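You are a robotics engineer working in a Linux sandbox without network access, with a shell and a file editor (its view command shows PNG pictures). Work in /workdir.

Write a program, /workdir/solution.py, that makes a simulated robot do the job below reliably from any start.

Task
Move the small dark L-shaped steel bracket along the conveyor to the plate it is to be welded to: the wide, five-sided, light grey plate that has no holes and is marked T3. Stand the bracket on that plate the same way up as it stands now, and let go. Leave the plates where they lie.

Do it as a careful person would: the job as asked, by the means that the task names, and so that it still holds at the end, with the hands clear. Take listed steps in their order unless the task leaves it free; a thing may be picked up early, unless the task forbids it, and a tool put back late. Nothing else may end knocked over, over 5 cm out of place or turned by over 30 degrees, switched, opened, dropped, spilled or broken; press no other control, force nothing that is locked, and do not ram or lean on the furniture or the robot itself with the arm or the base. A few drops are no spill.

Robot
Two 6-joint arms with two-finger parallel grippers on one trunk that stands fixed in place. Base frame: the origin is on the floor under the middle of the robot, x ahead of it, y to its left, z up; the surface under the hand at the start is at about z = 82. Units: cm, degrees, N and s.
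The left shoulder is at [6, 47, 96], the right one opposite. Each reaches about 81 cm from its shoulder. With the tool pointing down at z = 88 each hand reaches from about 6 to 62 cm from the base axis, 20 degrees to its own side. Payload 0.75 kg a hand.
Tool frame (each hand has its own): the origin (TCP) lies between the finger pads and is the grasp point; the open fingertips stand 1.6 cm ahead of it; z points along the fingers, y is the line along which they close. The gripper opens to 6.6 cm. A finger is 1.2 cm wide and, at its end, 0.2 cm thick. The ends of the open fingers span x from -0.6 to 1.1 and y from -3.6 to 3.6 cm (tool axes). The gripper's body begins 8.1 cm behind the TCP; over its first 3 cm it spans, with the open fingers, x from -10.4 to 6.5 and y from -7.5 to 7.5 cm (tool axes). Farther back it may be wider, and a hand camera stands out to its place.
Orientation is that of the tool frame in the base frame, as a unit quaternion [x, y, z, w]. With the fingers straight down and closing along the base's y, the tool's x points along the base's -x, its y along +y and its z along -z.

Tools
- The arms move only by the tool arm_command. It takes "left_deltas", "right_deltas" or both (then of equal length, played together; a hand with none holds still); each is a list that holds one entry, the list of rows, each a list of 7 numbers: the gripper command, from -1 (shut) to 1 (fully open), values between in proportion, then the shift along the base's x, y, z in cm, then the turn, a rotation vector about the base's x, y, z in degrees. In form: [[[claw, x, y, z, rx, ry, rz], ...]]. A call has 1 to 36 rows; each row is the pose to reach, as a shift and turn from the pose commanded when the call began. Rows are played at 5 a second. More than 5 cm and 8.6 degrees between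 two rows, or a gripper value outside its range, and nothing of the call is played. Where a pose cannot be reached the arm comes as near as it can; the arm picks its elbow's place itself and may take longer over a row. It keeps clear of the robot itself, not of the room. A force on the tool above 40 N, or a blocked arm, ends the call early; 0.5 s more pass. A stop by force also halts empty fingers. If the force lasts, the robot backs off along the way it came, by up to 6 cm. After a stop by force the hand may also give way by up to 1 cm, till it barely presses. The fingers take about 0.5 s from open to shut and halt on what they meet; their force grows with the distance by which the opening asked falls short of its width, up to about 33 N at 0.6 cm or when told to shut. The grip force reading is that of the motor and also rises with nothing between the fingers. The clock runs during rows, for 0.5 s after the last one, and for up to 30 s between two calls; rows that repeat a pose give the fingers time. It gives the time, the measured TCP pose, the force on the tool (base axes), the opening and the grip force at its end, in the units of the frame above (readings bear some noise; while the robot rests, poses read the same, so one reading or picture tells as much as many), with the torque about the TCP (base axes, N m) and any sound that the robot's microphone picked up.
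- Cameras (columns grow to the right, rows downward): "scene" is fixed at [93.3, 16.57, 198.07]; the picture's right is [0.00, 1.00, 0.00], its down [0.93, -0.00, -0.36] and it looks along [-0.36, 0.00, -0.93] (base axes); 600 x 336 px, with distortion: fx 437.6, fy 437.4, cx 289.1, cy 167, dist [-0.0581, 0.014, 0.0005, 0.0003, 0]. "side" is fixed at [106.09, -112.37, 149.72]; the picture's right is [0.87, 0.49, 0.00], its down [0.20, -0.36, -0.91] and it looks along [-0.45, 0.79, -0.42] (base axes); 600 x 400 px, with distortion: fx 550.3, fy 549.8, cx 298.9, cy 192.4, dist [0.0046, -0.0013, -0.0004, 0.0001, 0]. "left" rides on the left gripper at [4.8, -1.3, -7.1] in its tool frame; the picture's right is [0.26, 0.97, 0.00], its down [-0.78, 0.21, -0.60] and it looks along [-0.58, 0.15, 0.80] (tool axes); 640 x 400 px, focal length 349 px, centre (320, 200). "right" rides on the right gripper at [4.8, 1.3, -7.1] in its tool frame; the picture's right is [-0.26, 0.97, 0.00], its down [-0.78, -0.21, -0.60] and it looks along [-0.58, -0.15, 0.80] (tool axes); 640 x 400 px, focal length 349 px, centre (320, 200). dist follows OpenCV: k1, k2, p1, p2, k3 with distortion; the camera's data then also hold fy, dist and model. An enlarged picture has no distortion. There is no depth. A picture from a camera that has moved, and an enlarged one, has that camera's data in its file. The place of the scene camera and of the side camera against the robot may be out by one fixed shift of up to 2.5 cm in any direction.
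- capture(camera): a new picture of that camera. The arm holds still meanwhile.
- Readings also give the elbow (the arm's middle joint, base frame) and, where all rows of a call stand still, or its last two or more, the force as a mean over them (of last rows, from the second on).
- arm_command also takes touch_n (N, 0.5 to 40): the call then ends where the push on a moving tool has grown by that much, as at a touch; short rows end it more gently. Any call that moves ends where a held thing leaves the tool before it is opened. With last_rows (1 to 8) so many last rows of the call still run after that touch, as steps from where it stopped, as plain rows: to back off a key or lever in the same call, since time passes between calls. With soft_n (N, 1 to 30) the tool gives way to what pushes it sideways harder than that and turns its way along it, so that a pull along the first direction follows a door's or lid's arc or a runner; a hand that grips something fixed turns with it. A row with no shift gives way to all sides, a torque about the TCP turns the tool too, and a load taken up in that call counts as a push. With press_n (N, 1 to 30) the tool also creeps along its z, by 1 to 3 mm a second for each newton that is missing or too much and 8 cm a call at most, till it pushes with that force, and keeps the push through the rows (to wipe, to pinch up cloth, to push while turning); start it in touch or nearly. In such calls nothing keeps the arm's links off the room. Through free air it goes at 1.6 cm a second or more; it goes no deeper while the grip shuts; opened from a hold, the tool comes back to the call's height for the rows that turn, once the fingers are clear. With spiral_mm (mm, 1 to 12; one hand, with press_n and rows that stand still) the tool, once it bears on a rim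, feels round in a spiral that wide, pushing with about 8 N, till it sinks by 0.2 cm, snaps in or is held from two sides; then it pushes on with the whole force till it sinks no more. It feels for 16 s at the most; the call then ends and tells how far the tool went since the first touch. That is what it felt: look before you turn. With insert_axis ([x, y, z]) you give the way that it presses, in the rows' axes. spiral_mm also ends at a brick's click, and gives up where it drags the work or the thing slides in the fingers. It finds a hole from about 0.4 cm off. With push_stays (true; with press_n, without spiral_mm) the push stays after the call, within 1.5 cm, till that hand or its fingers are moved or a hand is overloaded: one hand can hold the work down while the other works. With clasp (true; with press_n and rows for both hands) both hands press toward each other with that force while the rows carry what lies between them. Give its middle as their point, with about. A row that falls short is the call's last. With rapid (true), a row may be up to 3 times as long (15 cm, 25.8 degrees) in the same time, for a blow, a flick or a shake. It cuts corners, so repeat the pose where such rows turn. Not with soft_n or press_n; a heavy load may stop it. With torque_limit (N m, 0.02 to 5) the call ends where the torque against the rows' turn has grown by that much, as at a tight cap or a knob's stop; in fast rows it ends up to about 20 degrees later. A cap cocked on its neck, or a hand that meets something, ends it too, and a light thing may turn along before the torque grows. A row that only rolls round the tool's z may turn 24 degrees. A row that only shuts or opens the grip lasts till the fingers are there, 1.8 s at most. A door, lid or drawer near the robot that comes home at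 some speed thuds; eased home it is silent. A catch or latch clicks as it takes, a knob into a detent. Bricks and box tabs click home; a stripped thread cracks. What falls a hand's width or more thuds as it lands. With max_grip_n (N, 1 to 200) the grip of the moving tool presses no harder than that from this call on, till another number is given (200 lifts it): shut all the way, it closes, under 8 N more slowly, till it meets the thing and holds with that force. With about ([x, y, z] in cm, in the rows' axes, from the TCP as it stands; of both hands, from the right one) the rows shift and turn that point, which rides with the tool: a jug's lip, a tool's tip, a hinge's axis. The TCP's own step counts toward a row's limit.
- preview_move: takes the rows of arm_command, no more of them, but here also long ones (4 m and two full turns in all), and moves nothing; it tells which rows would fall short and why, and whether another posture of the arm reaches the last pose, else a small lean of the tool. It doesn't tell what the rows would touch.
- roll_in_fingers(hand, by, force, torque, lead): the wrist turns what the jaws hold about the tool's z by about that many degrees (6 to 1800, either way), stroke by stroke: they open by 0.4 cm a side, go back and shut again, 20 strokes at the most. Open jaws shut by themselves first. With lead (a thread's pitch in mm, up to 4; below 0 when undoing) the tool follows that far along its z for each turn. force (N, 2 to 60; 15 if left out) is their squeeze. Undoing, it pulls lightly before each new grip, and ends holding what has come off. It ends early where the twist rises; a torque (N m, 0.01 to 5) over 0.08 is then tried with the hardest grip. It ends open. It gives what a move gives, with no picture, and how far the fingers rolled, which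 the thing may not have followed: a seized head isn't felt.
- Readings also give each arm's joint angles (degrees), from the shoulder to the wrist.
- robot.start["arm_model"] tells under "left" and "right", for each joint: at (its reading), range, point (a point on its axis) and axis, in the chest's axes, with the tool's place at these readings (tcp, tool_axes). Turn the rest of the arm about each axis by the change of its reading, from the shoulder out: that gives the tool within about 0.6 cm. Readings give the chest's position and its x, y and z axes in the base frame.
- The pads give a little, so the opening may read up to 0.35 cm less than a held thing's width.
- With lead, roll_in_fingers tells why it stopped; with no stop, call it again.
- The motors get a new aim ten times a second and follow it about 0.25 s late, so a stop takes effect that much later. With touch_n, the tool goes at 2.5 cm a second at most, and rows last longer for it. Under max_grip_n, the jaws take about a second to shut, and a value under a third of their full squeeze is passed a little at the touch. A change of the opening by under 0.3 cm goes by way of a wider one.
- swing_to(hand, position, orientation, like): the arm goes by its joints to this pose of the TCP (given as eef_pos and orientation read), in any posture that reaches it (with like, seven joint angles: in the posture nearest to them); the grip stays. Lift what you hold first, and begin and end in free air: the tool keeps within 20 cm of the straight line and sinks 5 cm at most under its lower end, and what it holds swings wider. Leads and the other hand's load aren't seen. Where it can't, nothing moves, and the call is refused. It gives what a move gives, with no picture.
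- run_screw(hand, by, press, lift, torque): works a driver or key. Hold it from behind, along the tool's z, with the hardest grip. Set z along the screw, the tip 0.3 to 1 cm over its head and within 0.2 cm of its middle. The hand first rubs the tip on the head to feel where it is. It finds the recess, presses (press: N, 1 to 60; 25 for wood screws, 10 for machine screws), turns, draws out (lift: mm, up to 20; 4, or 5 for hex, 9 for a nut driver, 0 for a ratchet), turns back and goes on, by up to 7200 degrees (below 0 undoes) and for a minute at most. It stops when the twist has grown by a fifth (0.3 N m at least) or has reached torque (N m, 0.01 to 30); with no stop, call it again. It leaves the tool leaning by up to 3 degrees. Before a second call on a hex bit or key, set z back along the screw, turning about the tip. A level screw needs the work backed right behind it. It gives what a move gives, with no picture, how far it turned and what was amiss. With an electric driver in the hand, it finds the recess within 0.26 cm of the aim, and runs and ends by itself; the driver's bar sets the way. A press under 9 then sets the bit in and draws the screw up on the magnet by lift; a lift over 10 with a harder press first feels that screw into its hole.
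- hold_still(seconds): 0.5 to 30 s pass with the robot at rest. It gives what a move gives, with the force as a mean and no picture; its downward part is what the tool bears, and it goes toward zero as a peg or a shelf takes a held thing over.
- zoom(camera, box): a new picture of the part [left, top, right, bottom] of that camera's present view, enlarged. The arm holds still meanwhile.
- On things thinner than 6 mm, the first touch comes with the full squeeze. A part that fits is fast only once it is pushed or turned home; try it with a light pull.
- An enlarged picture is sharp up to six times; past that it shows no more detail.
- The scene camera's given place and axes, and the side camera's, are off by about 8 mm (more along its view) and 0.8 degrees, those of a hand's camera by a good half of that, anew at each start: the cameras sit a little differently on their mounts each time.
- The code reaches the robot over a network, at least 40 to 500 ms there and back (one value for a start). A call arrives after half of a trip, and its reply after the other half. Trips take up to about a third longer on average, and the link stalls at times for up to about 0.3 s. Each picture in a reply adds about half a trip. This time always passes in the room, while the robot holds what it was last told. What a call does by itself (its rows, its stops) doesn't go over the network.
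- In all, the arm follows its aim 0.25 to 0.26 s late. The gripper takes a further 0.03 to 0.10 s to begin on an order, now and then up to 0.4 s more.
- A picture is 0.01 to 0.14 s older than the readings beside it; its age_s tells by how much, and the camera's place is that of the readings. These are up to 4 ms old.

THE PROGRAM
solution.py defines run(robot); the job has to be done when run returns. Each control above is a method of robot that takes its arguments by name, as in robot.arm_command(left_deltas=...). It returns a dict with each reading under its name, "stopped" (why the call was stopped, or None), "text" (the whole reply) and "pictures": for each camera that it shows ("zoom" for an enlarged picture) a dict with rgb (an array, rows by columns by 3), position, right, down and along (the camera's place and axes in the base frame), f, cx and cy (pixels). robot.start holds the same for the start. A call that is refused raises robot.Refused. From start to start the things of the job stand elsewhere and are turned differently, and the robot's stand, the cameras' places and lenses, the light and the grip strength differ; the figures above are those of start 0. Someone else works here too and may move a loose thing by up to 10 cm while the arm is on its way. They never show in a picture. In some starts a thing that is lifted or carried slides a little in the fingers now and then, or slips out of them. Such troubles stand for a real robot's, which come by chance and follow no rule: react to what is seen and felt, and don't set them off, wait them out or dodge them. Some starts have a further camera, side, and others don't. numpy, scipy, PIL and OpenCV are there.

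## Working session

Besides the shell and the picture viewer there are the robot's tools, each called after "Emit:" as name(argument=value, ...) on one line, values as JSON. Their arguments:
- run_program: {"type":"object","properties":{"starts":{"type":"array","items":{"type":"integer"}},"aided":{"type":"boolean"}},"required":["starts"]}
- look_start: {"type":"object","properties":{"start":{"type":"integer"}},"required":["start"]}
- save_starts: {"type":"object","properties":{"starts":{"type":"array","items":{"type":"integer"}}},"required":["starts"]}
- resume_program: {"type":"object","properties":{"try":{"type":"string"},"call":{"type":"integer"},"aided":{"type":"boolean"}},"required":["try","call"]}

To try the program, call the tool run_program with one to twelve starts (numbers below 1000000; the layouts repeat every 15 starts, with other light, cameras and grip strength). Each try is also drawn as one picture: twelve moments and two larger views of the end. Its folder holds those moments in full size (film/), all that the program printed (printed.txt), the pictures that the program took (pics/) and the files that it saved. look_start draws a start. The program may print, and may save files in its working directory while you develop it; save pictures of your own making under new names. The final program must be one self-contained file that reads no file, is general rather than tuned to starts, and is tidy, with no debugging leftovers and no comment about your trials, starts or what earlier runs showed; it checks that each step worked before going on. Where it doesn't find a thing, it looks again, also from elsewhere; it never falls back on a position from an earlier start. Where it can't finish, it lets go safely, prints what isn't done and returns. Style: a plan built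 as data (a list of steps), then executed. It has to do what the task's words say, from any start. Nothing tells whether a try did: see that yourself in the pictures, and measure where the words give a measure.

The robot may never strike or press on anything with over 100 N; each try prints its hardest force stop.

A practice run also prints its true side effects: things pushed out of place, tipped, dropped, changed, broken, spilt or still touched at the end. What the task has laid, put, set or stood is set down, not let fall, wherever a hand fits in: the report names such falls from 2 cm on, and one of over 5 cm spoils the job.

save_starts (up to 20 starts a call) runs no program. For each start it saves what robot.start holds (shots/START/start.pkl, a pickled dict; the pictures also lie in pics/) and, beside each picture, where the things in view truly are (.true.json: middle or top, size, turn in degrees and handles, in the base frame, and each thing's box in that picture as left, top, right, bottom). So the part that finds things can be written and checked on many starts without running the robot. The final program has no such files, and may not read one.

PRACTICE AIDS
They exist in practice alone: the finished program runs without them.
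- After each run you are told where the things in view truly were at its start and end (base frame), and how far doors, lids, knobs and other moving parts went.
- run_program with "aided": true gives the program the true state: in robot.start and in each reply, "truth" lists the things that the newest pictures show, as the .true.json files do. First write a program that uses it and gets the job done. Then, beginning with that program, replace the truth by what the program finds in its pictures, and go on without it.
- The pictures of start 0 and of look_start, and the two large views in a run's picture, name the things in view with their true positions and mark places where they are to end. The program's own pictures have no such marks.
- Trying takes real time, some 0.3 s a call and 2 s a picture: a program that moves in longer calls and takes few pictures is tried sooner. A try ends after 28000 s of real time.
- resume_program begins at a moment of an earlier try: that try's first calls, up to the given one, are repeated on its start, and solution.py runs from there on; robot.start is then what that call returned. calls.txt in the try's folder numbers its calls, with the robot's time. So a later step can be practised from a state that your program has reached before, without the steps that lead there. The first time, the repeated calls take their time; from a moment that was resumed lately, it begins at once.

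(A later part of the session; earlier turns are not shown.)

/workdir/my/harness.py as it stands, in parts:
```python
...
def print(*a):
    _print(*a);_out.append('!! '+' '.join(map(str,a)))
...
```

```bash
cd /workdir; head -62 runs/006_start10/out.txt | cut -c1-130; python3 - <<'E'
import pickle
s,L=pickle.load(open('runs/006_start10/calls.pkl','rb'))
k=0
for st,n,a,r in L:
    if n=='arm_command' and st in('lift it','grip it'):
        print(st,r['right_contact_force'],r['right_joint angles'],bool(r['stopped']));k+=1
        if k>4:break
E
```

```text
move the hands clear
l t=2 n=8 [30.5 55.2 105.9] lag=[0.5 0.2 -0.1 0. 0.2 -0.2] Fz=3.5 w=6.60
r t=6 n=19 [30.3 -55.1 106.2] lag=[0.3 -0.1 0.2 1.1 0.2 0.] Fz=4.3 w=6.59
find the plate
find the bracket
bracket_from_afar 0.98 [54.9 11.6 84.8] y-17 t1 true ([54.6, 11.7, 85.0], -17.0, 0)
move the hands clear
look at the bracket from the left hand
CHOICE 31.6 [-90 -20 -5] [42. 0. 85.] y0 t0
l t=16 n=25 [50.9 17.6 97.8] lag=[-0.3 0.3 -0.1 -0.2 0.8 0.1] Fz=-2.6 w=6.60
l t=17 n=6 [51.2 17.4 95.3] lag=[-0. 0.2 0.4 -0.7 0.2 -0.6] Fz=6.4 w=6.60
bracket_from_hand 0.91 [54. 13.4 85.1] y-21 t4 true ([54.6, 11.7, 85.0], -17.0, 0)
straddle its upright leg
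l t=20 n=8 [52.8 18.2 92.5] lag=[-0.2 0.1 -0.1 -0.3 0.7 0.2] Fz=-3.1 w=6.60
bracket_from_near 0.41 [54.5 15.2 85.5] y-13 t3 true ([53.2, 6.0, 85.0], -15.0, 0)
!! Setback: could not straddle its upright leg: the bracket is no longer under the hand
move the hands clear
l t=22 n=8 [49.2 19.9 99.9] lag=[0. -0. -2.1 0.5 2.4 -0.2] Fz=-7.6 w=6.60
l t=28 n=27 [30.4 55.1 106.] lag=[0.4 0.1 0. 0.1 0. -0.5] Fz=4.2 w=6.60
find the plate
find the bracket
bracket_from_afar 0.50 [49.8 7. 84.8] y165 t1 true ([53.2, 6.0, 85.0], -15.0, 0)
bracket_from_afar 0.61 [72.4 21.6 85.] y-179 t0 true ([53.2, 6.0, 85.0], -15.0, 0)
bracket_from_afar 0.98 [53.4 6. 84.7] y-15 t1 true ([53.2, 6.0, 85.0], -15.0, 0)
move the hands clear
look at the bracket from the right hand
CHOICE 42.5 [90 50 0] [55.7 -24.1 85.6] y-50 t0
r t=39 n=29 [48.4 -3.2 94.5] lag=[-0.2 -0.5 -0.2 -0. 1.4 0.5] Fz=0.1 w=6.59
r t=40 n=6 [48.5 -2.8 91.9] lag=[-0.1 -0.1 0.2 0.4 1.1 0.5] Fz=5.6 w=6.59
bracket_from_hand 0.93 [53. 5.4 84.1] y-11 t3 true ([53.2, 6.0, 85.0], -15.0, 0)
straddle its upright leg
r t=43 n=8 [49.1 1.8 91.] lag=[-0.4 -0.3 -0.3 -0.1 1.4 0.8] Fz=2.4 w=6.59
bracket_from_near 0.86 [53.4 6.2 84.4] y-11 t3 true ([53.2, 6.0, 85.0], -15.0, 0)
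r t=46 n=9 [50.4 6.3 87.] lag=[-0.3 -0.5 -0.5 0. 1.4 0.9] Fz=2.5 w=6.59
bracket_from_near 0.87 [53.5 6. 84.6] y-11 t2 true ([53.2, 6.0, 85.0], -15.0, 0)
r t=48 n=6 [50.5 6.4 85.2] lag=[-0.3 -0.1 0.1 0.1 0.8 1.1] Fz=4.9 w=6.59
bracket_from_near 0.84 [53.5 6. 84.6] y-11 t3 true ([53.2, 6.0, 85.0], -15.0, 0)
grip it
r t=49 n=3 [50.6 6.3 85.1] lag=[-0.3 -0.2 -0.1 0.3 0.6 1.1] Fz=5.2 w=0.59
lift it
r t=52 n=7 [50.3 5.6 85.8] lag=[-0.6 -0.5 -2.9 -1.4 2.7 0.9] Fz=-6.8 w=0.59
r t=53 n=6 [50.9 5.9 86.7] lag=[-0.6 -0.8 -5. -2.8 4.1 0.9] Fz=-11.8 w=0.59
HOLD 0.90 tcp [-2.8 -0.2 3.6] [53.6 5.6 86.] y-10 t3 gap 1.2 true ([53.4, 5.6, 86.5], -15.0, 5)
r t=55 n=5 [50.8 5.8 86.3] lag=[0. 0. 0. 0. 0. 0.] Fz=-2.1 w=0.59 stopped in row 3 (right hand): the force on the tool passed its 
!! Setback: could not lift it: stopped in row 3 (right hand): the force on the tool passed its limit at 40 N (the readings are fro
r t=56 n=5 [50.9 5.8 86.3] lag=[0. -0.1 -0.5 -0.7 0.4 -0.1] Fz=-3.1 w=0.59
r t=58 n=4 [51. 5.8 86.3] lag=[0.1 -0.1 -0. -0.3 0. -0.3] Fz=-0.7 w=0.59
r t=59 n=4 [51.1 5.8 86.3] lag=[0.2 -0. 0.5 -0.1 -0.3 -0.2] Fz=1.0 w=0.59
r t=60 n=4 [51. 5.8 85.7] lag=[0.2 -0. 0.4 -0.1 -0.2 -0.2] Fz=0.7 w=0.59
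r t=62 n=4 [51.1 5.9 85.5] lag=[0.2 0. 0.7 -0. -0.4 -0.1] Fz=2.1 w=0.59
r t=63 n=4 [51.1 6. 85.4] lag=[0.3 0.1 1.1 0.4 -1. 0.] Fz=3.5 w=0.59
r t=64 n=4 [51.2 6. 85.3] lag=[0.3 0.1 1.5 0.5 -1.2 0.1] Fz=5.8 w=0.59
r t=66 n=4 [51.2 6.1 85.3] lag=[0.4 0.2 1.9 0.8 -1.6 0.1] Fz=6.9 w=0.59
r t=67 n=4 [51.3 6.1 85.2] lag=[0.4 0.3 2.3 1.1 -1.9 0.2] Fz=8.7 w=0.60
r t=68 n=4 [51.3 6.2 85.1] lag=[0.4 0.3 1.9 1.1 -1.9 0.2] Fz=6.6 w=0.60
r t=70 n=3 [51.2 6.1 84.5] lag=[0.3 0.2 1.3 0.6 -0.8 0.] Fz=3.7 w=6.59
r t=73 n=12 [50.4 1.1 93.6] lag=[0.2 0.4 -1.2 -0.4 1. -0.] Fz=-2.9 w=6.59
move the hands clear
r t=75 n=7 [48. -0.7 101.5] lag=[0.8 0.7 -0.5 0.1 0.2 0.1] Fz=0.1 w=6.59
r t=81 n=28 [30.8 -54.7 107.7] lag=[0.8 0.3 1.7 -0.6 -0.9 1.] Fz=3.2 w=6.59
find the plate
find the bracket
grip it [5.2, 4.7, 5.9] [42.6, 56.5, 0.0, 52.1, 47.1, 38.3, -67.4] False
lift it [-12.2, -10.6, -6.2] [41.6, 56.7, 0.0, 49.1, 44.8, 45.1, -61.0] False
lift it [1.4, 0.5, -11.9] [41.8, 56.7, 0.0, 47.4, 42.8, 44.7, -59.1] False
lift it [-20.5, -17.5, -2.1] [41.8, 56.6, 0.0, 48.2, 42.9, 44.0, -59.4] True
lift it [-0.9, -2.2, -2.1] [41.8, 56.6, 0.0, 48.2, 42.5, 43.9, -59.0] False
```

```bash
cd /workdir && wc -l my/core.py my/harness.py && cat my/core.py
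```

```text
  898 my/core.py
   52 my/harness.py
  950 total
"""Stand the L-shaped bracket on the five-sided plate.

The bracket is found by matching its edges, first in a fixed camera and then in
the camera of the hand that takes it. It is pinched by its upright leg, carried
low and lowered until the surface bears it. Where no arm reaches both the
bracket and the plate, one arm first stands it on a free spot between the two.

Units are cm, degrees and N. Poses are 4 x 4 matrices in the base frame.
"""
from collections import namedtuple
from itertools import product

import cv2
import numpy as np
from scipy.spatial.transform import Rotation

# The work. In the bracket's frame the origin lies under the middle of its foot,
# x runs from the upright leg to the toe and y along the bend.
BELT_Z = 82.0
AREA_X, AREA_Y = (25.0, 100.0), (-80.0, 80.0)
CELL = 0.4
STEEL = 0.6
FOOT, LENGTH, HEIGHT = 6.0, 8.0, 6.0
PINCH = np.array([(STEEL - FOOT) / 2, 0.0, 3.6])
PLATE_MIN_WIDTH = 15.0

# The robot.
WRIST_TO_TCP = 20.0
EASY_REACH, FULL_REACH = 53.0, 59.5
MAX_ROLL = 125.0
BODY_CORNERS = np.array(list(product((-10.4, 6.5), (-7.5, 7.5), (-8.1,))))
POINTING_DOWN = np.diag([-1.0, 1.0, -1.0])
OPEN, HALF_OPEN, SHUT = 1.0, 0.0, -1.0

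# The way of working.
TRAVEL_Z = 104.0
CLEARANCE = 3.6
STRIDE = 8.0
SURE_MATCH, FAIR_MATCH, NEAR_MATCH = 0.85, 0.74, 0.62
MAX_PLANS = 8


class Setback(Exception):
    """A step did not work; a fresh look and a new plan may help."""


class Stuck(Exception):
    """The job cannot be finished."""


# ---------------------------------------------------------------- geometry

def pose(position=(0, 0, 0), axes=np.eye(3)):
    position, axes = np.asarray(position, float), np.asarray(axes, float)
    result = np.zeros(np.broadcast_shapes(position.shape[:-1], axes.shape[:-2]) + (4, 4))
    result[..., :3, :3], result[..., :3, 3], result[..., 3, 3] = axes, position, 1
    return result


def turn(axis, degrees):
    return spin(np.eye(3)["xyz".index(axis)] * degrees)


def spin(vector):
    return Rotation.from_rotvec(vector, degrees=True).as_matrix()


def spin_vector(axes):
    return Rotation.from_matrix(axes).as_rotvec(degrees=True)


def standing(x, y, z, yaw):
    return pose((x, y, z), turn("z", yaw))


def shifted(frame, shift):
    return pose(shift) @ frame


def raised(frame, height):
    return shifted(frame, (0, 0, height))


def placed(frame, points):
    return points @ np.swapaxes(frame[..., :3, :3], -1, -2) + frame[..., None, :3, 3]


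def heading(vector):
    return np.degrees(np.arctan2(vector[..., 1], vector[..., 0]))


def wrapped(degrees):
    return (degrees + 180) % 360 - 180


def difference(frame, origin):
    """Shift and turn, about the base's axes, that lead from origin to frame."""
    return np.r_[frame[:3, 3] - origin[:3, 3], spin_vector(frame[:3, :3] @ origin[:3, :3].T)]


def displaced(frame, change):
    return pose(frame[:3, 3] + change[:3], spin(change[3:]) @ frame[:3, :3])


def level_grid(width, step):
    ticks = np.arange(-width / 2, width / 2 - 1e-6, step) + step / 2
    return np.array(list(product(ticks, ticks, (0.0,))))


# ---------------------------------------------------------------- pictures

class View:
    """A picture with its camera. `free` is 0 where the fingers block it."""

    def __init__(self, picture, blockers=()):
        self.rgb = np.asarray(picture["rgb"], np.float32)
        self.size = np.array(self.rgb.shape[1::-1])
        self.eye = np.array(picture["position"], float)
        axes = np.array([picture["right"], picture["down"], picture["along"]], float)
        self.from_base = pose(-axes @ self.eye, axes)
        self.focal = float(picture["f"]), float(picture.get("fy", picture["f"]))
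        self.centre = float(picture["cx"]), float(picture["cy"])
        self.radial = [float(k) for k in picture.get("dist", (0, 0))[:2]]
        self.free = np.ones(self.rgb.shape[:2], np.float32)
        for solid in blockers:
            cv2.fillConvexPoly(self.free, cv2.convexHull(self.project(solid).astype(np.int32)), 0)
        self.fields = {}

    def project(self, points, frames=np.eye(4)):
        """Pixels of points that are given in one frame, or in each of many."""
        chain = (self.from_base @ frames).astype(np.float32)
        local = chain[..., :3, :3] @ np.asarray(points, np.float32).T + chain[..., :3, 3:]
        depth = np.maximum(local[..., 2, :], 0.3)
        x, y = local[..., 0, :] / depth, local[..., 1, :] / depth
        square = np.minimum(x * x + y * y, 2)
        bend = 1 + square * (self.radial[0] + square * self.radial[1])
        return np.stack([x * bend * self.focal[0] + self.centre[0],
                         y * bend * self.focal[1] + self.centre[1]], -1)

    def scale(self, point):
        """Pixels to a centimetre at that point."""
        return self.focal[0] / max(self.from_base[2] @ np.r_[point, 1], 1)

    def shows(self, point):
        return sample(self.free, self.project([point])[None])[0, 0] > 0.5

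    def edge_field(self, grain, blur):
        """For each pixel: the gradient's doubled angle as a vector, which is as
        long for a faint edge as for a strong one, and whether the pixel is free."""
        if (grain, 0) not in self.fields:
            image = cv2.GaussianBlur(np.log(self.rgb + 15), (0, 0), grain)
            gx, gy = cv2.Scharr(image, -1, 1, 0), cv2.Scharr(image, -1, 0, 1)
            parts = (gx * gx - gy * gy, 2 * gx * gy, gx * gx + gy * gy)
            field = cv2.GaussianBlur(np.dstack([part.sum(2) for part in parts]), (0, 0), grain)
            field /= field[..., 2:] + 3 * np.median(field[..., 2][self.free > 0]) + 1e-6
            field[..., 2] = 1
            self.fields[grain, 0] = field * self.free[..., None]
        if (grain, blur) not in self.fields:
            self.fields[grain, blur] = cv2.GaussianBlur(self.fields[grain, 0], (0, 0), blur)
        return self.fields[grain, blur]


def sample(image, pixels):
    return cv2.remap(image, np.ascontiguousarray(pixels - 0.5, np.float32), None, cv2.INTER_LINEAR)


class Shape:
    """The edges of a thing as short pieces, and the boxes that may hide them."""

    def __init__(self, edges, boxes=(), pivot=np.zeros(3), piece=0.7):
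        self.pivot = pivot
        points, steps = [], []
        for start, end in np.array(edges, float):
            count = max(1, round(np.linalg.norm(end - start) / piece))
            points += [start + (end - start) * (k + 0.5) / count for k in range(count)]
            steps += [(end - start) / count] * count
        self.points, self.steps, self.boxes = np.array(points), np.array(steps), np.array(boxes)
        self.corners = np.unique(np.reshape(edges, (-1, 3)), axis=0)

    def seen_from(self, eye):
        rays = eye - self.points + 1e-9
        seen = np.ones(len(rays), bool)
        for low, high in self.boxes:
            a, b = (low + 0.02 - self.points) / rays, (high - 0.02 - self.points) / rays
            seen &= np.minimum(a, b).max(1).clip(0) >= np.maximum(a, b).min(1)
        return self.points[seen], self.steps[seen]

    def match(self, view, frames, slack=0.0, share=0.9):
        """How well each of some neighbouring poses fits the picture, up to 1.
        Edges may lie off by `slack`; `share` of them is expected to be in view."""
        middle = frames.mean(0)
        eye = np.linalg.solve(middle, np.r_[view.eye, 1])[:3]
        points, steps = self.seen_from(eye)
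        along = view.project(points + 0.1 * steps, middle) - view.project(points, middle)
        rays = (eye - points) / np.linalg.norm(eye - points, axis=1, keepdims=True)
        weights = np.linalg.norm(np.cross(steps, rays), axis=1)
        weights /= weights.sum()
        doubled = 2 * np.arctan2(along[:, 1], along[:, 0])
        scale = view.scale(placed(middle, points).mean(0))
        field = view.edge_field(0.7 * min(3, max(1, round(scale / 18))), min(20, round(slack * scale)))
        found = sample(field, view.project(points, frames))
        agreement = -found[..., 0] @ (weights * np.cos(doubled)) - found[..., 1] @ (weights * np.sin(doubled))
        return agreement / np.maximum(found[..., 2] @ weights, share)

    def sweep(self, view, guesses, shifts, slack, share=0.9):
        """Each guess at the best of the shifts, as (match, pose), the best first."""
        results = []
        for guess in guesses:
            frames = pose(guess[:3, 3] + shifts, guess[:3, :3])
            scores = self.match(view, frames, slack, share)
            results.append((scores.max(), frames[scores.argmax()].copy()))
        return sorted(results, key=lambda result: -result[0])

    def refine(self, view, guess, freedom, share=0.9):
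        """The best (match, pose) near the guess. `freedom` tells how far the pose
        is likely to be off: three shifts and three turns in the shape's own axes."""
        random = np.random.default_rng(0)
        freedom = np.array(freedom, float)
        mean, spread = np.zeros(6), np.diag(np.minimum(freedom, (0.4, 0.4, 0.5, 3, 3, 4)) ** 2)
        for slack in np.r_[np.linspace(0.2, 0, 14), np.zeros(4)]:
            trials = random.multivariate_normal(mean, spread, 400)
            frames = guess @ pose(self.pivot + trials[:, :3], spin(trials[:, 3:])) @ pose(-self.pivot)
            scores = self.match(view, frames, slack, share)
            order = np.argsort(0.005 * ((trials / freedom) ** 2).sum(1) - scores)[:30]
            moves = trials[order] - mean
            mean, spread = mean + moves.mean(0), 0.3 * spread + 0.7 * moves.T @ moves / len(moves)
        return scores[order[0]], frames[order[0]]

    def fit(self, view, guesses, shifts, freedom, share=0.9):
        best = self.sweep(view, guesses, shifts, 0.14, share)[:3]
        return max((self.refine(view, guess, freedom, share) for _, guess in best), key=lambda result: result[0])


def bracket_shape(bevel=0.025):
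    heel, toe, end = bevel - FOOT / 2, FOOT / 2 - bevel, LENGTH / 2 - bevel
    shin, sole, instep, top = STEEL - FOOT / 2 - bevel, bevel, STEEL - bevel, HEIGHT - bevel
    profile = [(heel, sole), (toe, sole), (toe, instep), (shin, instep), (shin, top), (heel, top)]
    edges = []
    for (x, z), (next_x, next_z) in zip(profile, profile[1:] + profile[:1]):
        edges += [((x, y, z), (next_x, y, next_z)) for y in (-end, end)] + [((x, -end, z), (x, end, z))]
    return Shape(edges, [((heel, -end, sole), (toe, end, instep)), ((heel, -end, sole), (shin, end, top))], PINCH)


BRACKET = bracket_shape()
LEVEL = (3, 3, 0.5, 1.5, 1.5, 20)
ABOUT_LEVEL = (3, 3, 0.8, 4, 4, 15)
JUST_PINCHED = (0.5, 0.2, 0.2, 1.5, 3, 3)
STILL_PINCHED = (0.05, 0.12, 0.15, 1.5, 2, 1)
SLID = (0.06, 0.5, 0.5, 5, 2, 1)


def bracket_candidates(view, count):
    """Places where the picture looks most like the standing bracket."""
    blocks = [(x, y, BELT_Z) for x in np.arange(AREA_X[0] + 8, 80, 12) for y in np.arange(-60, 61, 12)]
    guesses = [standing(*block, yaw) for block in blocks for yaw in range(0, 360, 12)
               if any(view.shows(block + corner) for corner in level_grid(16, 8))]
    places = []
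    for _, frame in BRACKET.sweep(view, guesses, level_grid(12, 0.5), 0.25):
        if len(places) < count and all(np.linalg.norm(frame[:3, 3] - place) > 7 for place in places):
            places.append(frame[:3, 3])
    return places


def bracket_from_afar(view, place, freedom):
    guesses = [standing(*place, yaw) for yaw in range(0, 360, 8)]
    return BRACKET.fit(view, guesses, level_grid(10, 0.25), freedom)


def bracket_from_hand(view, expected):
    """From straight above the two ends of the foot look alike, so both ways are tried."""
    guesses = [shifted(expected, block) @ pose(axes=turn("z", way + yaw))
               for block in level_grid(12, 4) for way in (0, 180) for yaw in (-12, -6, 0, 6, 12)]
    return BRACKET.fit(view, guesses, level_grid(4, 0.25), ABOUT_LEVEL, 0.75)


def bracket_from_near(view, expected):
    guesses = [expected @ pose(axes=turn("z", yaw)) for yaw in (-4, 0, 4)]
    return BRACKET.fit(view, guesses, level_grid(4, 0.2), (2, 2, 0.5, 2, 2, 5), 0.4)


def bracket_in_fingers(view, expected):
    """A pinched bracket can only slide and turn in the plane of its upright leg."""
    guesses = [expected @ pose(PINCH, turn("x", angle)) @ pose(-PINCH) for angle in range(-30, 31, 5)]
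    slides = np.array(list(product((0,), np.arange(-2.4, 2.5, 0.2), np.arange(-3.6, 0.9, 0.2))))
    return BRACKET.fit(view, guesses, slides @ expected[:3, :3].T, SLID, 0.3)


def lettering_on_foot(view, bracket):
    """Whether the pale lettering that one leg bears is on the leg that lies flat."""
    spots = np.array(list(product(np.linspace(-1, 1.8, 24), np.linspace(-2, 2, 32), (STEEL,))))
    grey = sample(view.rgb.mean(2), view.project(spots, bracket).reshape(24, 32, 2))
    strokes = cv2.morphologyEx(grey, cv2.MORPH_TOPHAT, np.ones((7, 7), np.uint8))
    return (strokes > 0.25 * np.median(grey)).mean() > 0.06


# ---------------------------------------------------------------- the belt from above

class BeltMap:
    """A picture laid flat on the belt: rows run along x and columns along y."""

    def __init__(self, view):
        x, y = np.meshgrid(np.arange(*AREA_X, CELL), np.arange(*AREA_Y, CELL), indexing="ij")
        points = np.column_stack([x.ravel(), y.ravel(), np.full(x.size, BELT_Z + STEEL)])
        pixels = view.project(points).reshape(*x.shape, 2)
        rgb = cv2.GaussianBlur(sample(view.rgb, pixels), (0, 0), 0.7) + 1
        self.seen = sample(view.free, pixels) > 0.99
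        rgb /= np.median(rgb[self.seen], axis=0)
        self.brightness = rgb.mean(2)
        self.coloured = np.ptp(rgb, axis=2) > 0.45 * self.brightness

    @staticmethod
    def places(cells):
        return np.reshape(cells, (-1, 2))[:, ::-1] * CELL + (AREA_X[0], AREA_Y[0])

    @staticmethod
    def cells(places):
        return np.round((places[:, :2] - (AREA_X[0], AREA_Y[0])) / CELL).astype(np.int32)[:, ::-1].copy()

    def plate(self):
        """The wide, light, five-sided patch with the fewest holes, or None."""
        margin = cv2.distanceTransform(np.pad(self.seen, 1).astype(np.uint8), cv2.DIST_L2, 3)[1:-1, 1:-1]
        for level in (1.35, 1.5, 1.25, 1.7, 1.15, 1.9):
            light = ((self.brightness > level) & ~self.coloured & self.seen).astype(np.uint8)
            light = cv2.morphologyEx(light, cv2.MORPH_OPEN, np.ones((3, 3), np.uint8))
            found = []
            for contour in cv2.findContours(light, cv2.RETR_EXTERNAL, cv2.CHAIN_APPROX_NONE)[0]:
                patch = cv2.fillPoly(np.zeros_like(light), [contour], 1)
                width = 2 * CELL * cv2.distanceTransform(np.pad(patch, 1), cv2.DIST_L2, 5).max()
                hull = cv2.convexHull(contour)
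                if width < PLATE_MIN_WIDTH or cv2.contourArea(contour) < 0.8 * cv2.contourArea(hull):
                    continue
                corners = main_corners(hull[:, 0], 1.2 / CELL)
                sides = [(a, b) for a, b in zip(corners, np.roll(corners, -1, 0))
< truncated lines 338-580 >
....rest)[:3]) > 8:
                raise Setback(f"the {arm.name} hand did not get clear")

    def find_plate(self):
        for _, view in self.lookouts():
            if self.plate and self.plate.follow(view):
                return
            plate = BeltMap(view).plate()
            if plate:
                self.plate = plate
                return
        raise Setback("the five-sided plate is not to be seen")

    def examine(self, camera, view, place):
        """Enlarge a place and fit the bracket there; gives (match, pose, enlarged view)."""
        place = np.r_[place[:2], self.surface_z(place)]
        middle, reach = view.project([place + (0, 0, 2)])[0], 9 * view.scale(place)
        middle = middle.clip(0, view.size)
        box = np.r_[np.maximum(middle - reach, 0), np.minimum(middle + reach, view.size)]
        close = self.look(camera, box.astype(int).tolist())
        return *bracket_from_afar(close, place, ABOUT_LEVEL if camera in self.arms else LEVEL), close

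    def likely_places(self, view):
        if self.bracket is not None and view.shows(self.bracket[:3, 3]):
            yield self.bracket[:3, 3]
        yield from bracket_candidates(view, 10)

    def find_bracket(self):
        for camera, view in self.lookouts():
            if camera == "scene":
                self.belt = BeltMap(view)
            best = (0, None, None)
            for place in self.likely_places(view):
                best = max(best, self.examine(camera, view, place), key=lambda result: result[0])
                if best[0] > SURE_MATCH:
                    break
            if best[0] > FAIR_MATCH:
                self.bracket = best[1]
                if camera == "scene":
                    self.check_way_up(best[2])
                return
        raise Setback("no standing bracket is to be seen")

    def check_way_up(self, view):
        lettering_down = lettering_on_foot(view, self.bracket)
        if self.lettering_down is None:
            self.lettering_down = lettering_down
        if lettering_down != self.lettering_down:
            raise Stuck("the bracket has tipped onto its other leg")

    # Choosing.

    def to_plate(self, arm, bracket):
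        goals = np.array([standing(*self.plate.frame[:3, 3], yaw) for yaw in range(0, 360, 10)])
        shifts = [shift for shift in level_grid(15, 3) if self.plate.depth([self.plate.frame[:3, 3] + shift]) > 8]
        shifts = np.array(shifts or [(0, 0, 0)])
        extra = np.repeat(2 * (shifts ** 2).sum(1), len(goals))
        return self.cheapest(arm, bracket, np.concatenate([shifted(goals, shift) for shift in shifts]), extra)

    def to_relay(self, arm, bracket):
        taker = next(other for other in self.arms.values() if other is not arm)
        spots = np.array(list(product(np.arange(34, 60, 2.0), np.arange(-12, 13, 2.0), (BELT_Z,))))
        room = self.belt.room(self.plate, self.bracket, spots)
        spots, room = spots[room > 7], room[room > 7]
        if not len(spots):
            return Transfer(np.inf, None, None)
        yaws = [way + yaw for way in (0, 180) for yaw in range(-30, 31, 15)]
        goals = np.array([standing(*spot, yaw) for spot in spots for yaw in yaws])
        extra = pick_costs(taker, goals).min(1) + np.repeat(3 * (10 - room).clip(0) ** 2, len(yaws))
        return self.cheapest(arm, bracket, goals, extra)

    @staticmethod
    def cheapest(arm, bracket, goals, extra):
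        turning = np.abs(wrapped(heading(goals[:, :3, 0]) - heading(bracket[:3, 0]))) / 30
        costs = transfer_costs(arm, bracket, goals) + (extra + turning)[:, None]
        goal, style = np.unravel_index(costs.argmin(), costs.shape)
        return Transfer(costs[goal, style], style, goals[goal])

    def route(self):
        """The transfers that bring the bracket to the plate, as (arm, chooser of the goal)."""
        near, far = sorted(self.arms.values(), key=lambda arm: np.linalg.norm(self.plate.frame[:3, 3] - arm.shoulder))
        routes = [(self.to_plate(arm, self.bracket).cost, [(arm, self.to_plate)]) for arm in (near, far)]
        routes.append((self.to_relay(far, self.bracket).cost + 10, [(far, self.to_relay), (near, self.to_plate)]))
        cost, legs = min(routes, key=lambda route: route[0])
        if not np.isfinite(cost):
            raise Setback("the bracket or the plate is out of reach")
        return legs

    def choose(self, arm, chooser, bracket):
        self.transfer = chooser(arm, bracket)
        if not np.isfinite(self.transfer.cost):
            raise Setback(f"the bracket is out of the {arm.name} arm's reach")

    # Taking.

    def sight(self, arm, chooser):
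        """Look at the whole bracket between the open fingers."""
        self.choose(arm, chooser, self.bracket)
        axes = (self.bracket @ PINCHES)[:, :3, :3]
        aim = placed(arm.camera, np.array([(0, -4, 21)]))[0]
        stations = pose(self.bracket[:3, 3] + (0, 0, 2) - axes @ aim, axes)
        costs = arm.strain(raised(stations, 3)) + ((STYLES[:, 1:] / 10) ** 2).sum(1)
        costs[STYLES[:, 0] != STYLES[self.transfer.style, 0]] = np.inf
        if not np.isfinite(costs.min()):
            raise Setback("the hand's camera cannot be brought to the bracket")
        arm.move(raised(stations[costs.argmin()], 3), pace=3.0)
        arm.move(stations[costs.argmin()], pace=1.0)
        self.free_support = arm.support
        score, self.sighted = bracket_from_hand(self.look(arm.name), self.bracket)
        if score < FAIR_MATCH:
            raise Setback("the bracket is not where it was seen")
        if self.sighted[:3, 0] @ self.bracket[:3, 0] < 0:
            self.bracket = self.bracket @ pose(axes=turn("z", 180))
            self.choose(arm, chooser, self.bracket)

    def resight(self, arm):
        score, sighted = bracket_from_near(self.look(arm.name), self.sighted)
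        if score < NEAR_MATCH:
            raise Setback("the bracket is no longer under the hand")
        self.sighted = sighted

    def straddle(self, arm):
        """Bring the open fingers down on either side of the upright leg, looking on the way."""
        grasp = PINCHES[self.transfer.style]
        backward = np.array([0, np.sign(grasp[1, 0]), 0])
        for back, height in ((4.0, 6.5), (0.0, 2.5)):
            arm.move(raised(self.sighted @ shifted(grasp, back * backward), height), pace=1.2)
            self.resight(arm)
        arm.move(self.sighted @ grasp, pace=0.8)
        for _ in range(2):
            if np.linalg.norm(difference(arm.pose, self.sighted @ grasp)[:3]) > 0.45:
                arm.move(self.sighted @ grasp, arm.lag, pace=0.8)
            if arm.support > self.free_support + 5:
                break
        self.resight(arm)
        if np.linalg.norm(difference(arm.pose, self.sighted @ grasp)[:3]) > 1.6:
            raise Setback("the fingers did not come to the middle of the upright leg")

    def take(self, arm):
        arm.grip(SHUT)
        if not arm.holds or arm.read("gripper_width") > 3 * STEEL:
            raise Setback("the fingers did not shut on the upright leg")
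        tool = np.linalg.inv(self.sighted) @ arm.pose
        self.in_hand = np.linalg.inv(pose((PINCH[0], *tool[1:3, 3]), HOLDS[self.transfer.style][:3, :3]))
        self.hold_match, bracket = BRACKET.refine(self.look(arm.name), arm.pose @ self.in_hand, JUST_PINCHED, 0.3)
        if self.hold_match > NEAR_MATCH:
            self.in_hand = np.linalg.inv(arm.pose) @ bracket

    # Carrying.

    def check_hold(self, arm):
        """Make sure that the bracket is still held, and see how it hangs now."""
        if not arm.holds:
            raise Setback("the bracket slipped out of the fingers")
        view, expected = self.look(arm.name), arm.pose @ self.in_hand
        score, bracket = BRACKET.refine(view, expected, STILL_PINCHED, 0.3)
        if score < max(self.hold_match - 0.1, FAIR_MATCH):
            score, bracket = max((score, bracket), bracket_in_fingers(view, expected), key=lambda result: result[0])
        if score > NEAR_MATCH:
            self.hold_match, self.in_hand = score, np.linalg.inv(arm.pose) @ bracket

    def height_error(self):
        """By how much the working hand sees things higher than they are."""
        return self.sighted[2, 3] - self.surface_z(self.bracket[:3, 3])

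    def gap(self, tool, surface):
        """From the lowest corner of the held bracket down to that height."""
        return placed(tool @ self.in_hand, BRACKET.corners)[:, 2].min() - surface - self.height_error()

    def hovering(self, bracket):
        """The tool pose that holds the bracket level at carrying height over this pose."""
        level = standing(*bracket[:2, 3], BELT_Z + CLEARANCE + self.height_error(), heading(bracket[:3, 0]))
        return level @ np.linalg.inv(self.in_hand)

    def keep_aloft(self, arm):
        for _ in range(5):
            self.check_hold(arm)
            if self.gap(arm.pose, BELT_Z) > CLEARANCE - 1.2:
                return
            arm.move(self.hovering(arm.pose @ self.in_hand), arm.lag, pace=1.0)
            self.lift_lag = min(self.lift_lag, arm.lag, key=lambda lag: lag[2])
        raise Setback("the bracket does not come clear of the belt")

    def lift(self, arm):
        arm.move(self.hovering(self.sighted), pace=1.0)
        arm.move(self.hovering(self.sighted), arm.lag, pace=1.0)
        self.lift_lag = arm.lag
        self.keep_aloft(arm)

    def expected_lag(self, arm, target):
        """Friction makes the loaded arm hang far lower while its upper arm rises than while it sinks."""
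        rising = arm.upper_arm_slope(target) > arm.upper_arm_slope(arm.pose)
        if rising == (arm.lag[2] < 0.55 * self.lift_lag[2]):
            return arm.lag
        return self.lift_lag * (1.0 if rising else 0.2)

    def carry(self, arm):
        goal = shifted(self.transfer.goal, self.sighted[:3, 3] - self.bracket[:3, 3])
        way = difference(self.hovering(goal), arm.pose)
        strides = int(np.ceil(max(np.linalg.norm(way[:3]) / STRIDE, np.linalg.norm(way[3:]) / 45)))
        for left in range(strides, 0, -1):
            target = self.hovering(arm.path(self.hovering(goal), [1 / left])[0] @ self.in_hand)
            arm.move(target, self.expected_lag(arm, target), pace=1.6)
            self.keep_aloft(arm)
        if np.linalg.norm(difference(self.hovering(goal), arm.pose)[:2]) > 3:
            raise Setback("the hand did not get to where the bracket is to stand")

    def follow_plate(self, arm, chooser):
        """Choose the goal anew if the plate has been moved meanwhile."""
        for _ in range(3):
            before = self.plate.frame
            self.plate.follow(self.look("scene"))
            if self.plate.frame is before:
                return
            self.transfer = self.transfer._replace(goal=chooser(arm, self.bracket).goal)
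            self.carry(arm)

    # Setting down.

    def set_down(self, arm):
        """Lower in small steps until the hand sinks no more and the surface pushes back."""
        target = raised(arm.pose, min(0, 0.8 - self.gap(arm.pose, BELT_Z + STEEL)))
        arm.move(target, self.lift_lag * 0.1, pace=0.7)
        for _ in range(16):
            if not arm.holds:
                raise Setback("the bracket slipped out of the fingers")
            height = arm.pose[2, 3]
            arm.nudge(-0.5)
            push = arm.support - self.free_support
            if (push > 2.5 and height - arm.pose[2, 3] < 0.25) or push > 12 or arm.lag[2] > 2.5:
                arm.nudge(0.4)
                return
        raise Setback("the bracket met no surface")

    def let_go(self, arm):
        arm.grip(HALF_OPEN)
        if arm.read("gripper_width") < 3 * STEEL:
            raise Setback("the fingers did not open")
        self.bracket = self.transfer.goal
        self.withdraw(arm)

    def withdraw(self, arm):
        """Draw the open fingers up along the upright leg until they are over it."""
        arm.claw = OPEN
        for _ in range(3):
            short = BELT_Z + HEIGHT + 7 - arm.pose[2, 3]
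            if short < 3:
                return
            way = (np.array([0, 0, 1]) - arm.pose[:3, 2]) / 2
            way -= arm.pose[:3, 1] * (way @ arm.pose[:3, 1])
            arm.move(shifted(arm.pose, way * (short + 1) / way[2]), arm.lag, pace=1.4)
        raise Setback("the hand did not rise")

    def make_safe(self):
        """After a setback: set down what is held, open and rise."""
        for arm in self.arms.values():
            actions = [self.set_down] if arm.holds else []
            if arm.claw != OPEN:
                actions.append(lambda arm: arm.grip(OPEN))
            for action in actions + [self.withdraw]:
                try:
                    action(arm)
                except (Setback, self.robot.Refused) as trouble:
                    print(f"While letting go: {trouble}")

    def check_result(self):
        foot = placed(self.bracket, BRACKET.corners)
        if self.plate.depth(foot) < 0.5:
            raise Setback("the bracket does not stand wholly on the plate")


# ---------------------------------------------------------------- the plan

def survey_steps(job):
    return [Step("move the hands clear", job.clear_hands),
            Step("find the plate", job.find_plate),
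            Step("find the bracket", job.find_bracket),
            Step("move the hands clear", job.clear_hands)]


def transfer_steps(job, arm, chooser):
    return [Step(f"look at the bracket from the {arm.name} hand", job.sight, (arm, chooser)),
            Step("straddle its upright leg", job.straddle, (arm,)),
            Step("grip it", job.take, (arm,)),
            Step("lift it", job.lift, (arm,)),
            Step("carry it", job.carry, (arm,)),
            Step("see that the plate has not moved", job.follow_plate, (arm, chooser)),
            Step("set the bracket down", job.set_down, (arm,)),
            Step("let go", job.let_go, (arm,))]


def build_plan(job):
    plan = []
    for arm, chooser in job.route():
        plan += transfer_steps(job, arm, chooser) + survey_steps(job)
    return plan + [Step("check that the bracket stands on the plate", job.check_result)]


def execute(plan):
    for step in plan:
        try:
            step.action(*step.arguments)
        except Setback as trouble:
            raise Setback(f"could not {step.what}: {trouble}") from trouble


def run(robot):
    job = Job(robot)
    reason = None
    for _ in range(MAX_PLANS):
        try:
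            execute(survey_steps(job))
            execute(build_plan(job))
            print("Done: the bracket stands on the plate and the hands are clear.")
            return
        except (Setback, robot.Refused) as trouble:
            reason = trouble
            print(f"Setback: {trouble}")
            job.make_safe()
        except Stuck as trouble:
            reason = trouble
            break
    print(f"Not done: the bracket does not stand on the plate as asked ({reason}).")
```

```bash
cd /workdir && cat my/harness.py; ls runs; ls my
```

```text
# ---- dev harness
import pickle as _pk, traceback as _tb
_out=[];_log=[];_st={'step':'','truth':None}
_print=print
def print(*a):
    _print(*a);_out.append('!! '+' '.join(map(str,a)))
def _p(*a): _out.append(' '.join(map(str,a)))
def _f(T): return 'None' if T is None else '%s y%.0f t%.0f'%(np.round(placed(T,np.array([[0,0,3.]]))[0],1),heading(T[:3,0]),np.degrees(np.arccos(min(1,T[2,2]))))
class _R:
    def __init__(s,r): s.r=r;s.start=r.start;s.Refused=r.Refused
    def __getattr__(s,n):
        def f(**k):
            r=getattr(s.r,n)(**k)
            if r.get('pictures'):
                t=[t for t in r.get('truth',[]) if t['name']=='angle cleat']
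                _st['truth']=(t[0]['centre'],t[0]['yaw'],t[0]['tilt']) if t else None
            _log.append((_st['step'],n,k,r));return r
        return f
_play=Arm.play
def play(s,c):
    try:_play(s,c)
    finally:_p('    %s t=%.0f n=%d %s lag=%s Fz=%.1f w=%.2f'%(s.name[0],s.reading['clock'],len(c),np.round(s.pose[:3,3],1),np.round(s.lag,1),s.support,s.read('gripper_width')),s.reading['stopped'] or '')
Arm.play=play
def _wrapfit(n):
    g=globals()[n]
    def f(*a):
        r=g(*a);_p('   ',n,'%.2f'%r[0],_f(r[1]),'true',_st['truth']);return r
    globals()[n]=f
for _n in('bracket_from_afar','bracket_from_hand','bracket_from_near','bracket_in_fingers'):_wrapfit(_n)
_ch=Job.check_hold
def check_hold(s,arm):
    _ch(s,arm);_p('    HOLD %.2f'%s.hold_match,'tcp',np.round(np.linalg.inv(s.in_hand)[:3,3],1),_f(arm.pose@s.in_hand),'gap %.1f'%s.gap(arm.pose,BELT_Z),'true',_st['truth'])
Job.check_hold=check_hold
_lg=Job.let_go
def let_go(s,arm):
    if 'truth' in s.robot.start: s.look(arm.name);_p('    RELEASE true',_st['truth'],'goal',_f(s.transfer.goal))
    _lg(s,arm)
Job.let_go=let_go
_cs=Job.choose
def choose(s,*a):
    _cs(s,*a);_p('    CHOICE %.1f'%s.transfer.cost,STYLES[s.transfer.style],_f(s.transfer.goal))
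Job.choose=choose
_ex=execute
def execute(plan):
    for st in plan:
        _st['step']=st.what;_p(st.what);_ex([st])
_run=run
def run(robot):
    try:_run(_R(robot))
    finally:
        open('out.txt','w').write('\n'.join(' '.join(l.split()).replace('[ ','[').replace(' ]',']') for l in _out)+'\n');_pk.dump((robot.start,_log),open('calls.pkl','wb'))
002_start0
003_start0
003_start7
004_start1
004_start2
004_start3
005_start10
005_start11
005_start12
005_start13
005_start14
005_start16
005_start22
005_start4
005_start5
005_start6
005_start8
005_start9
006_start10
006_start12
006_start3
006_start7
a.png
aided1.py
core.py
harness.py
m.py
mont.py
per.py
sc0.png
sc1.png
sc2.png
t1.py
t2.py
t3.py
t4.py
t5.py
v1.py
v2.py
```

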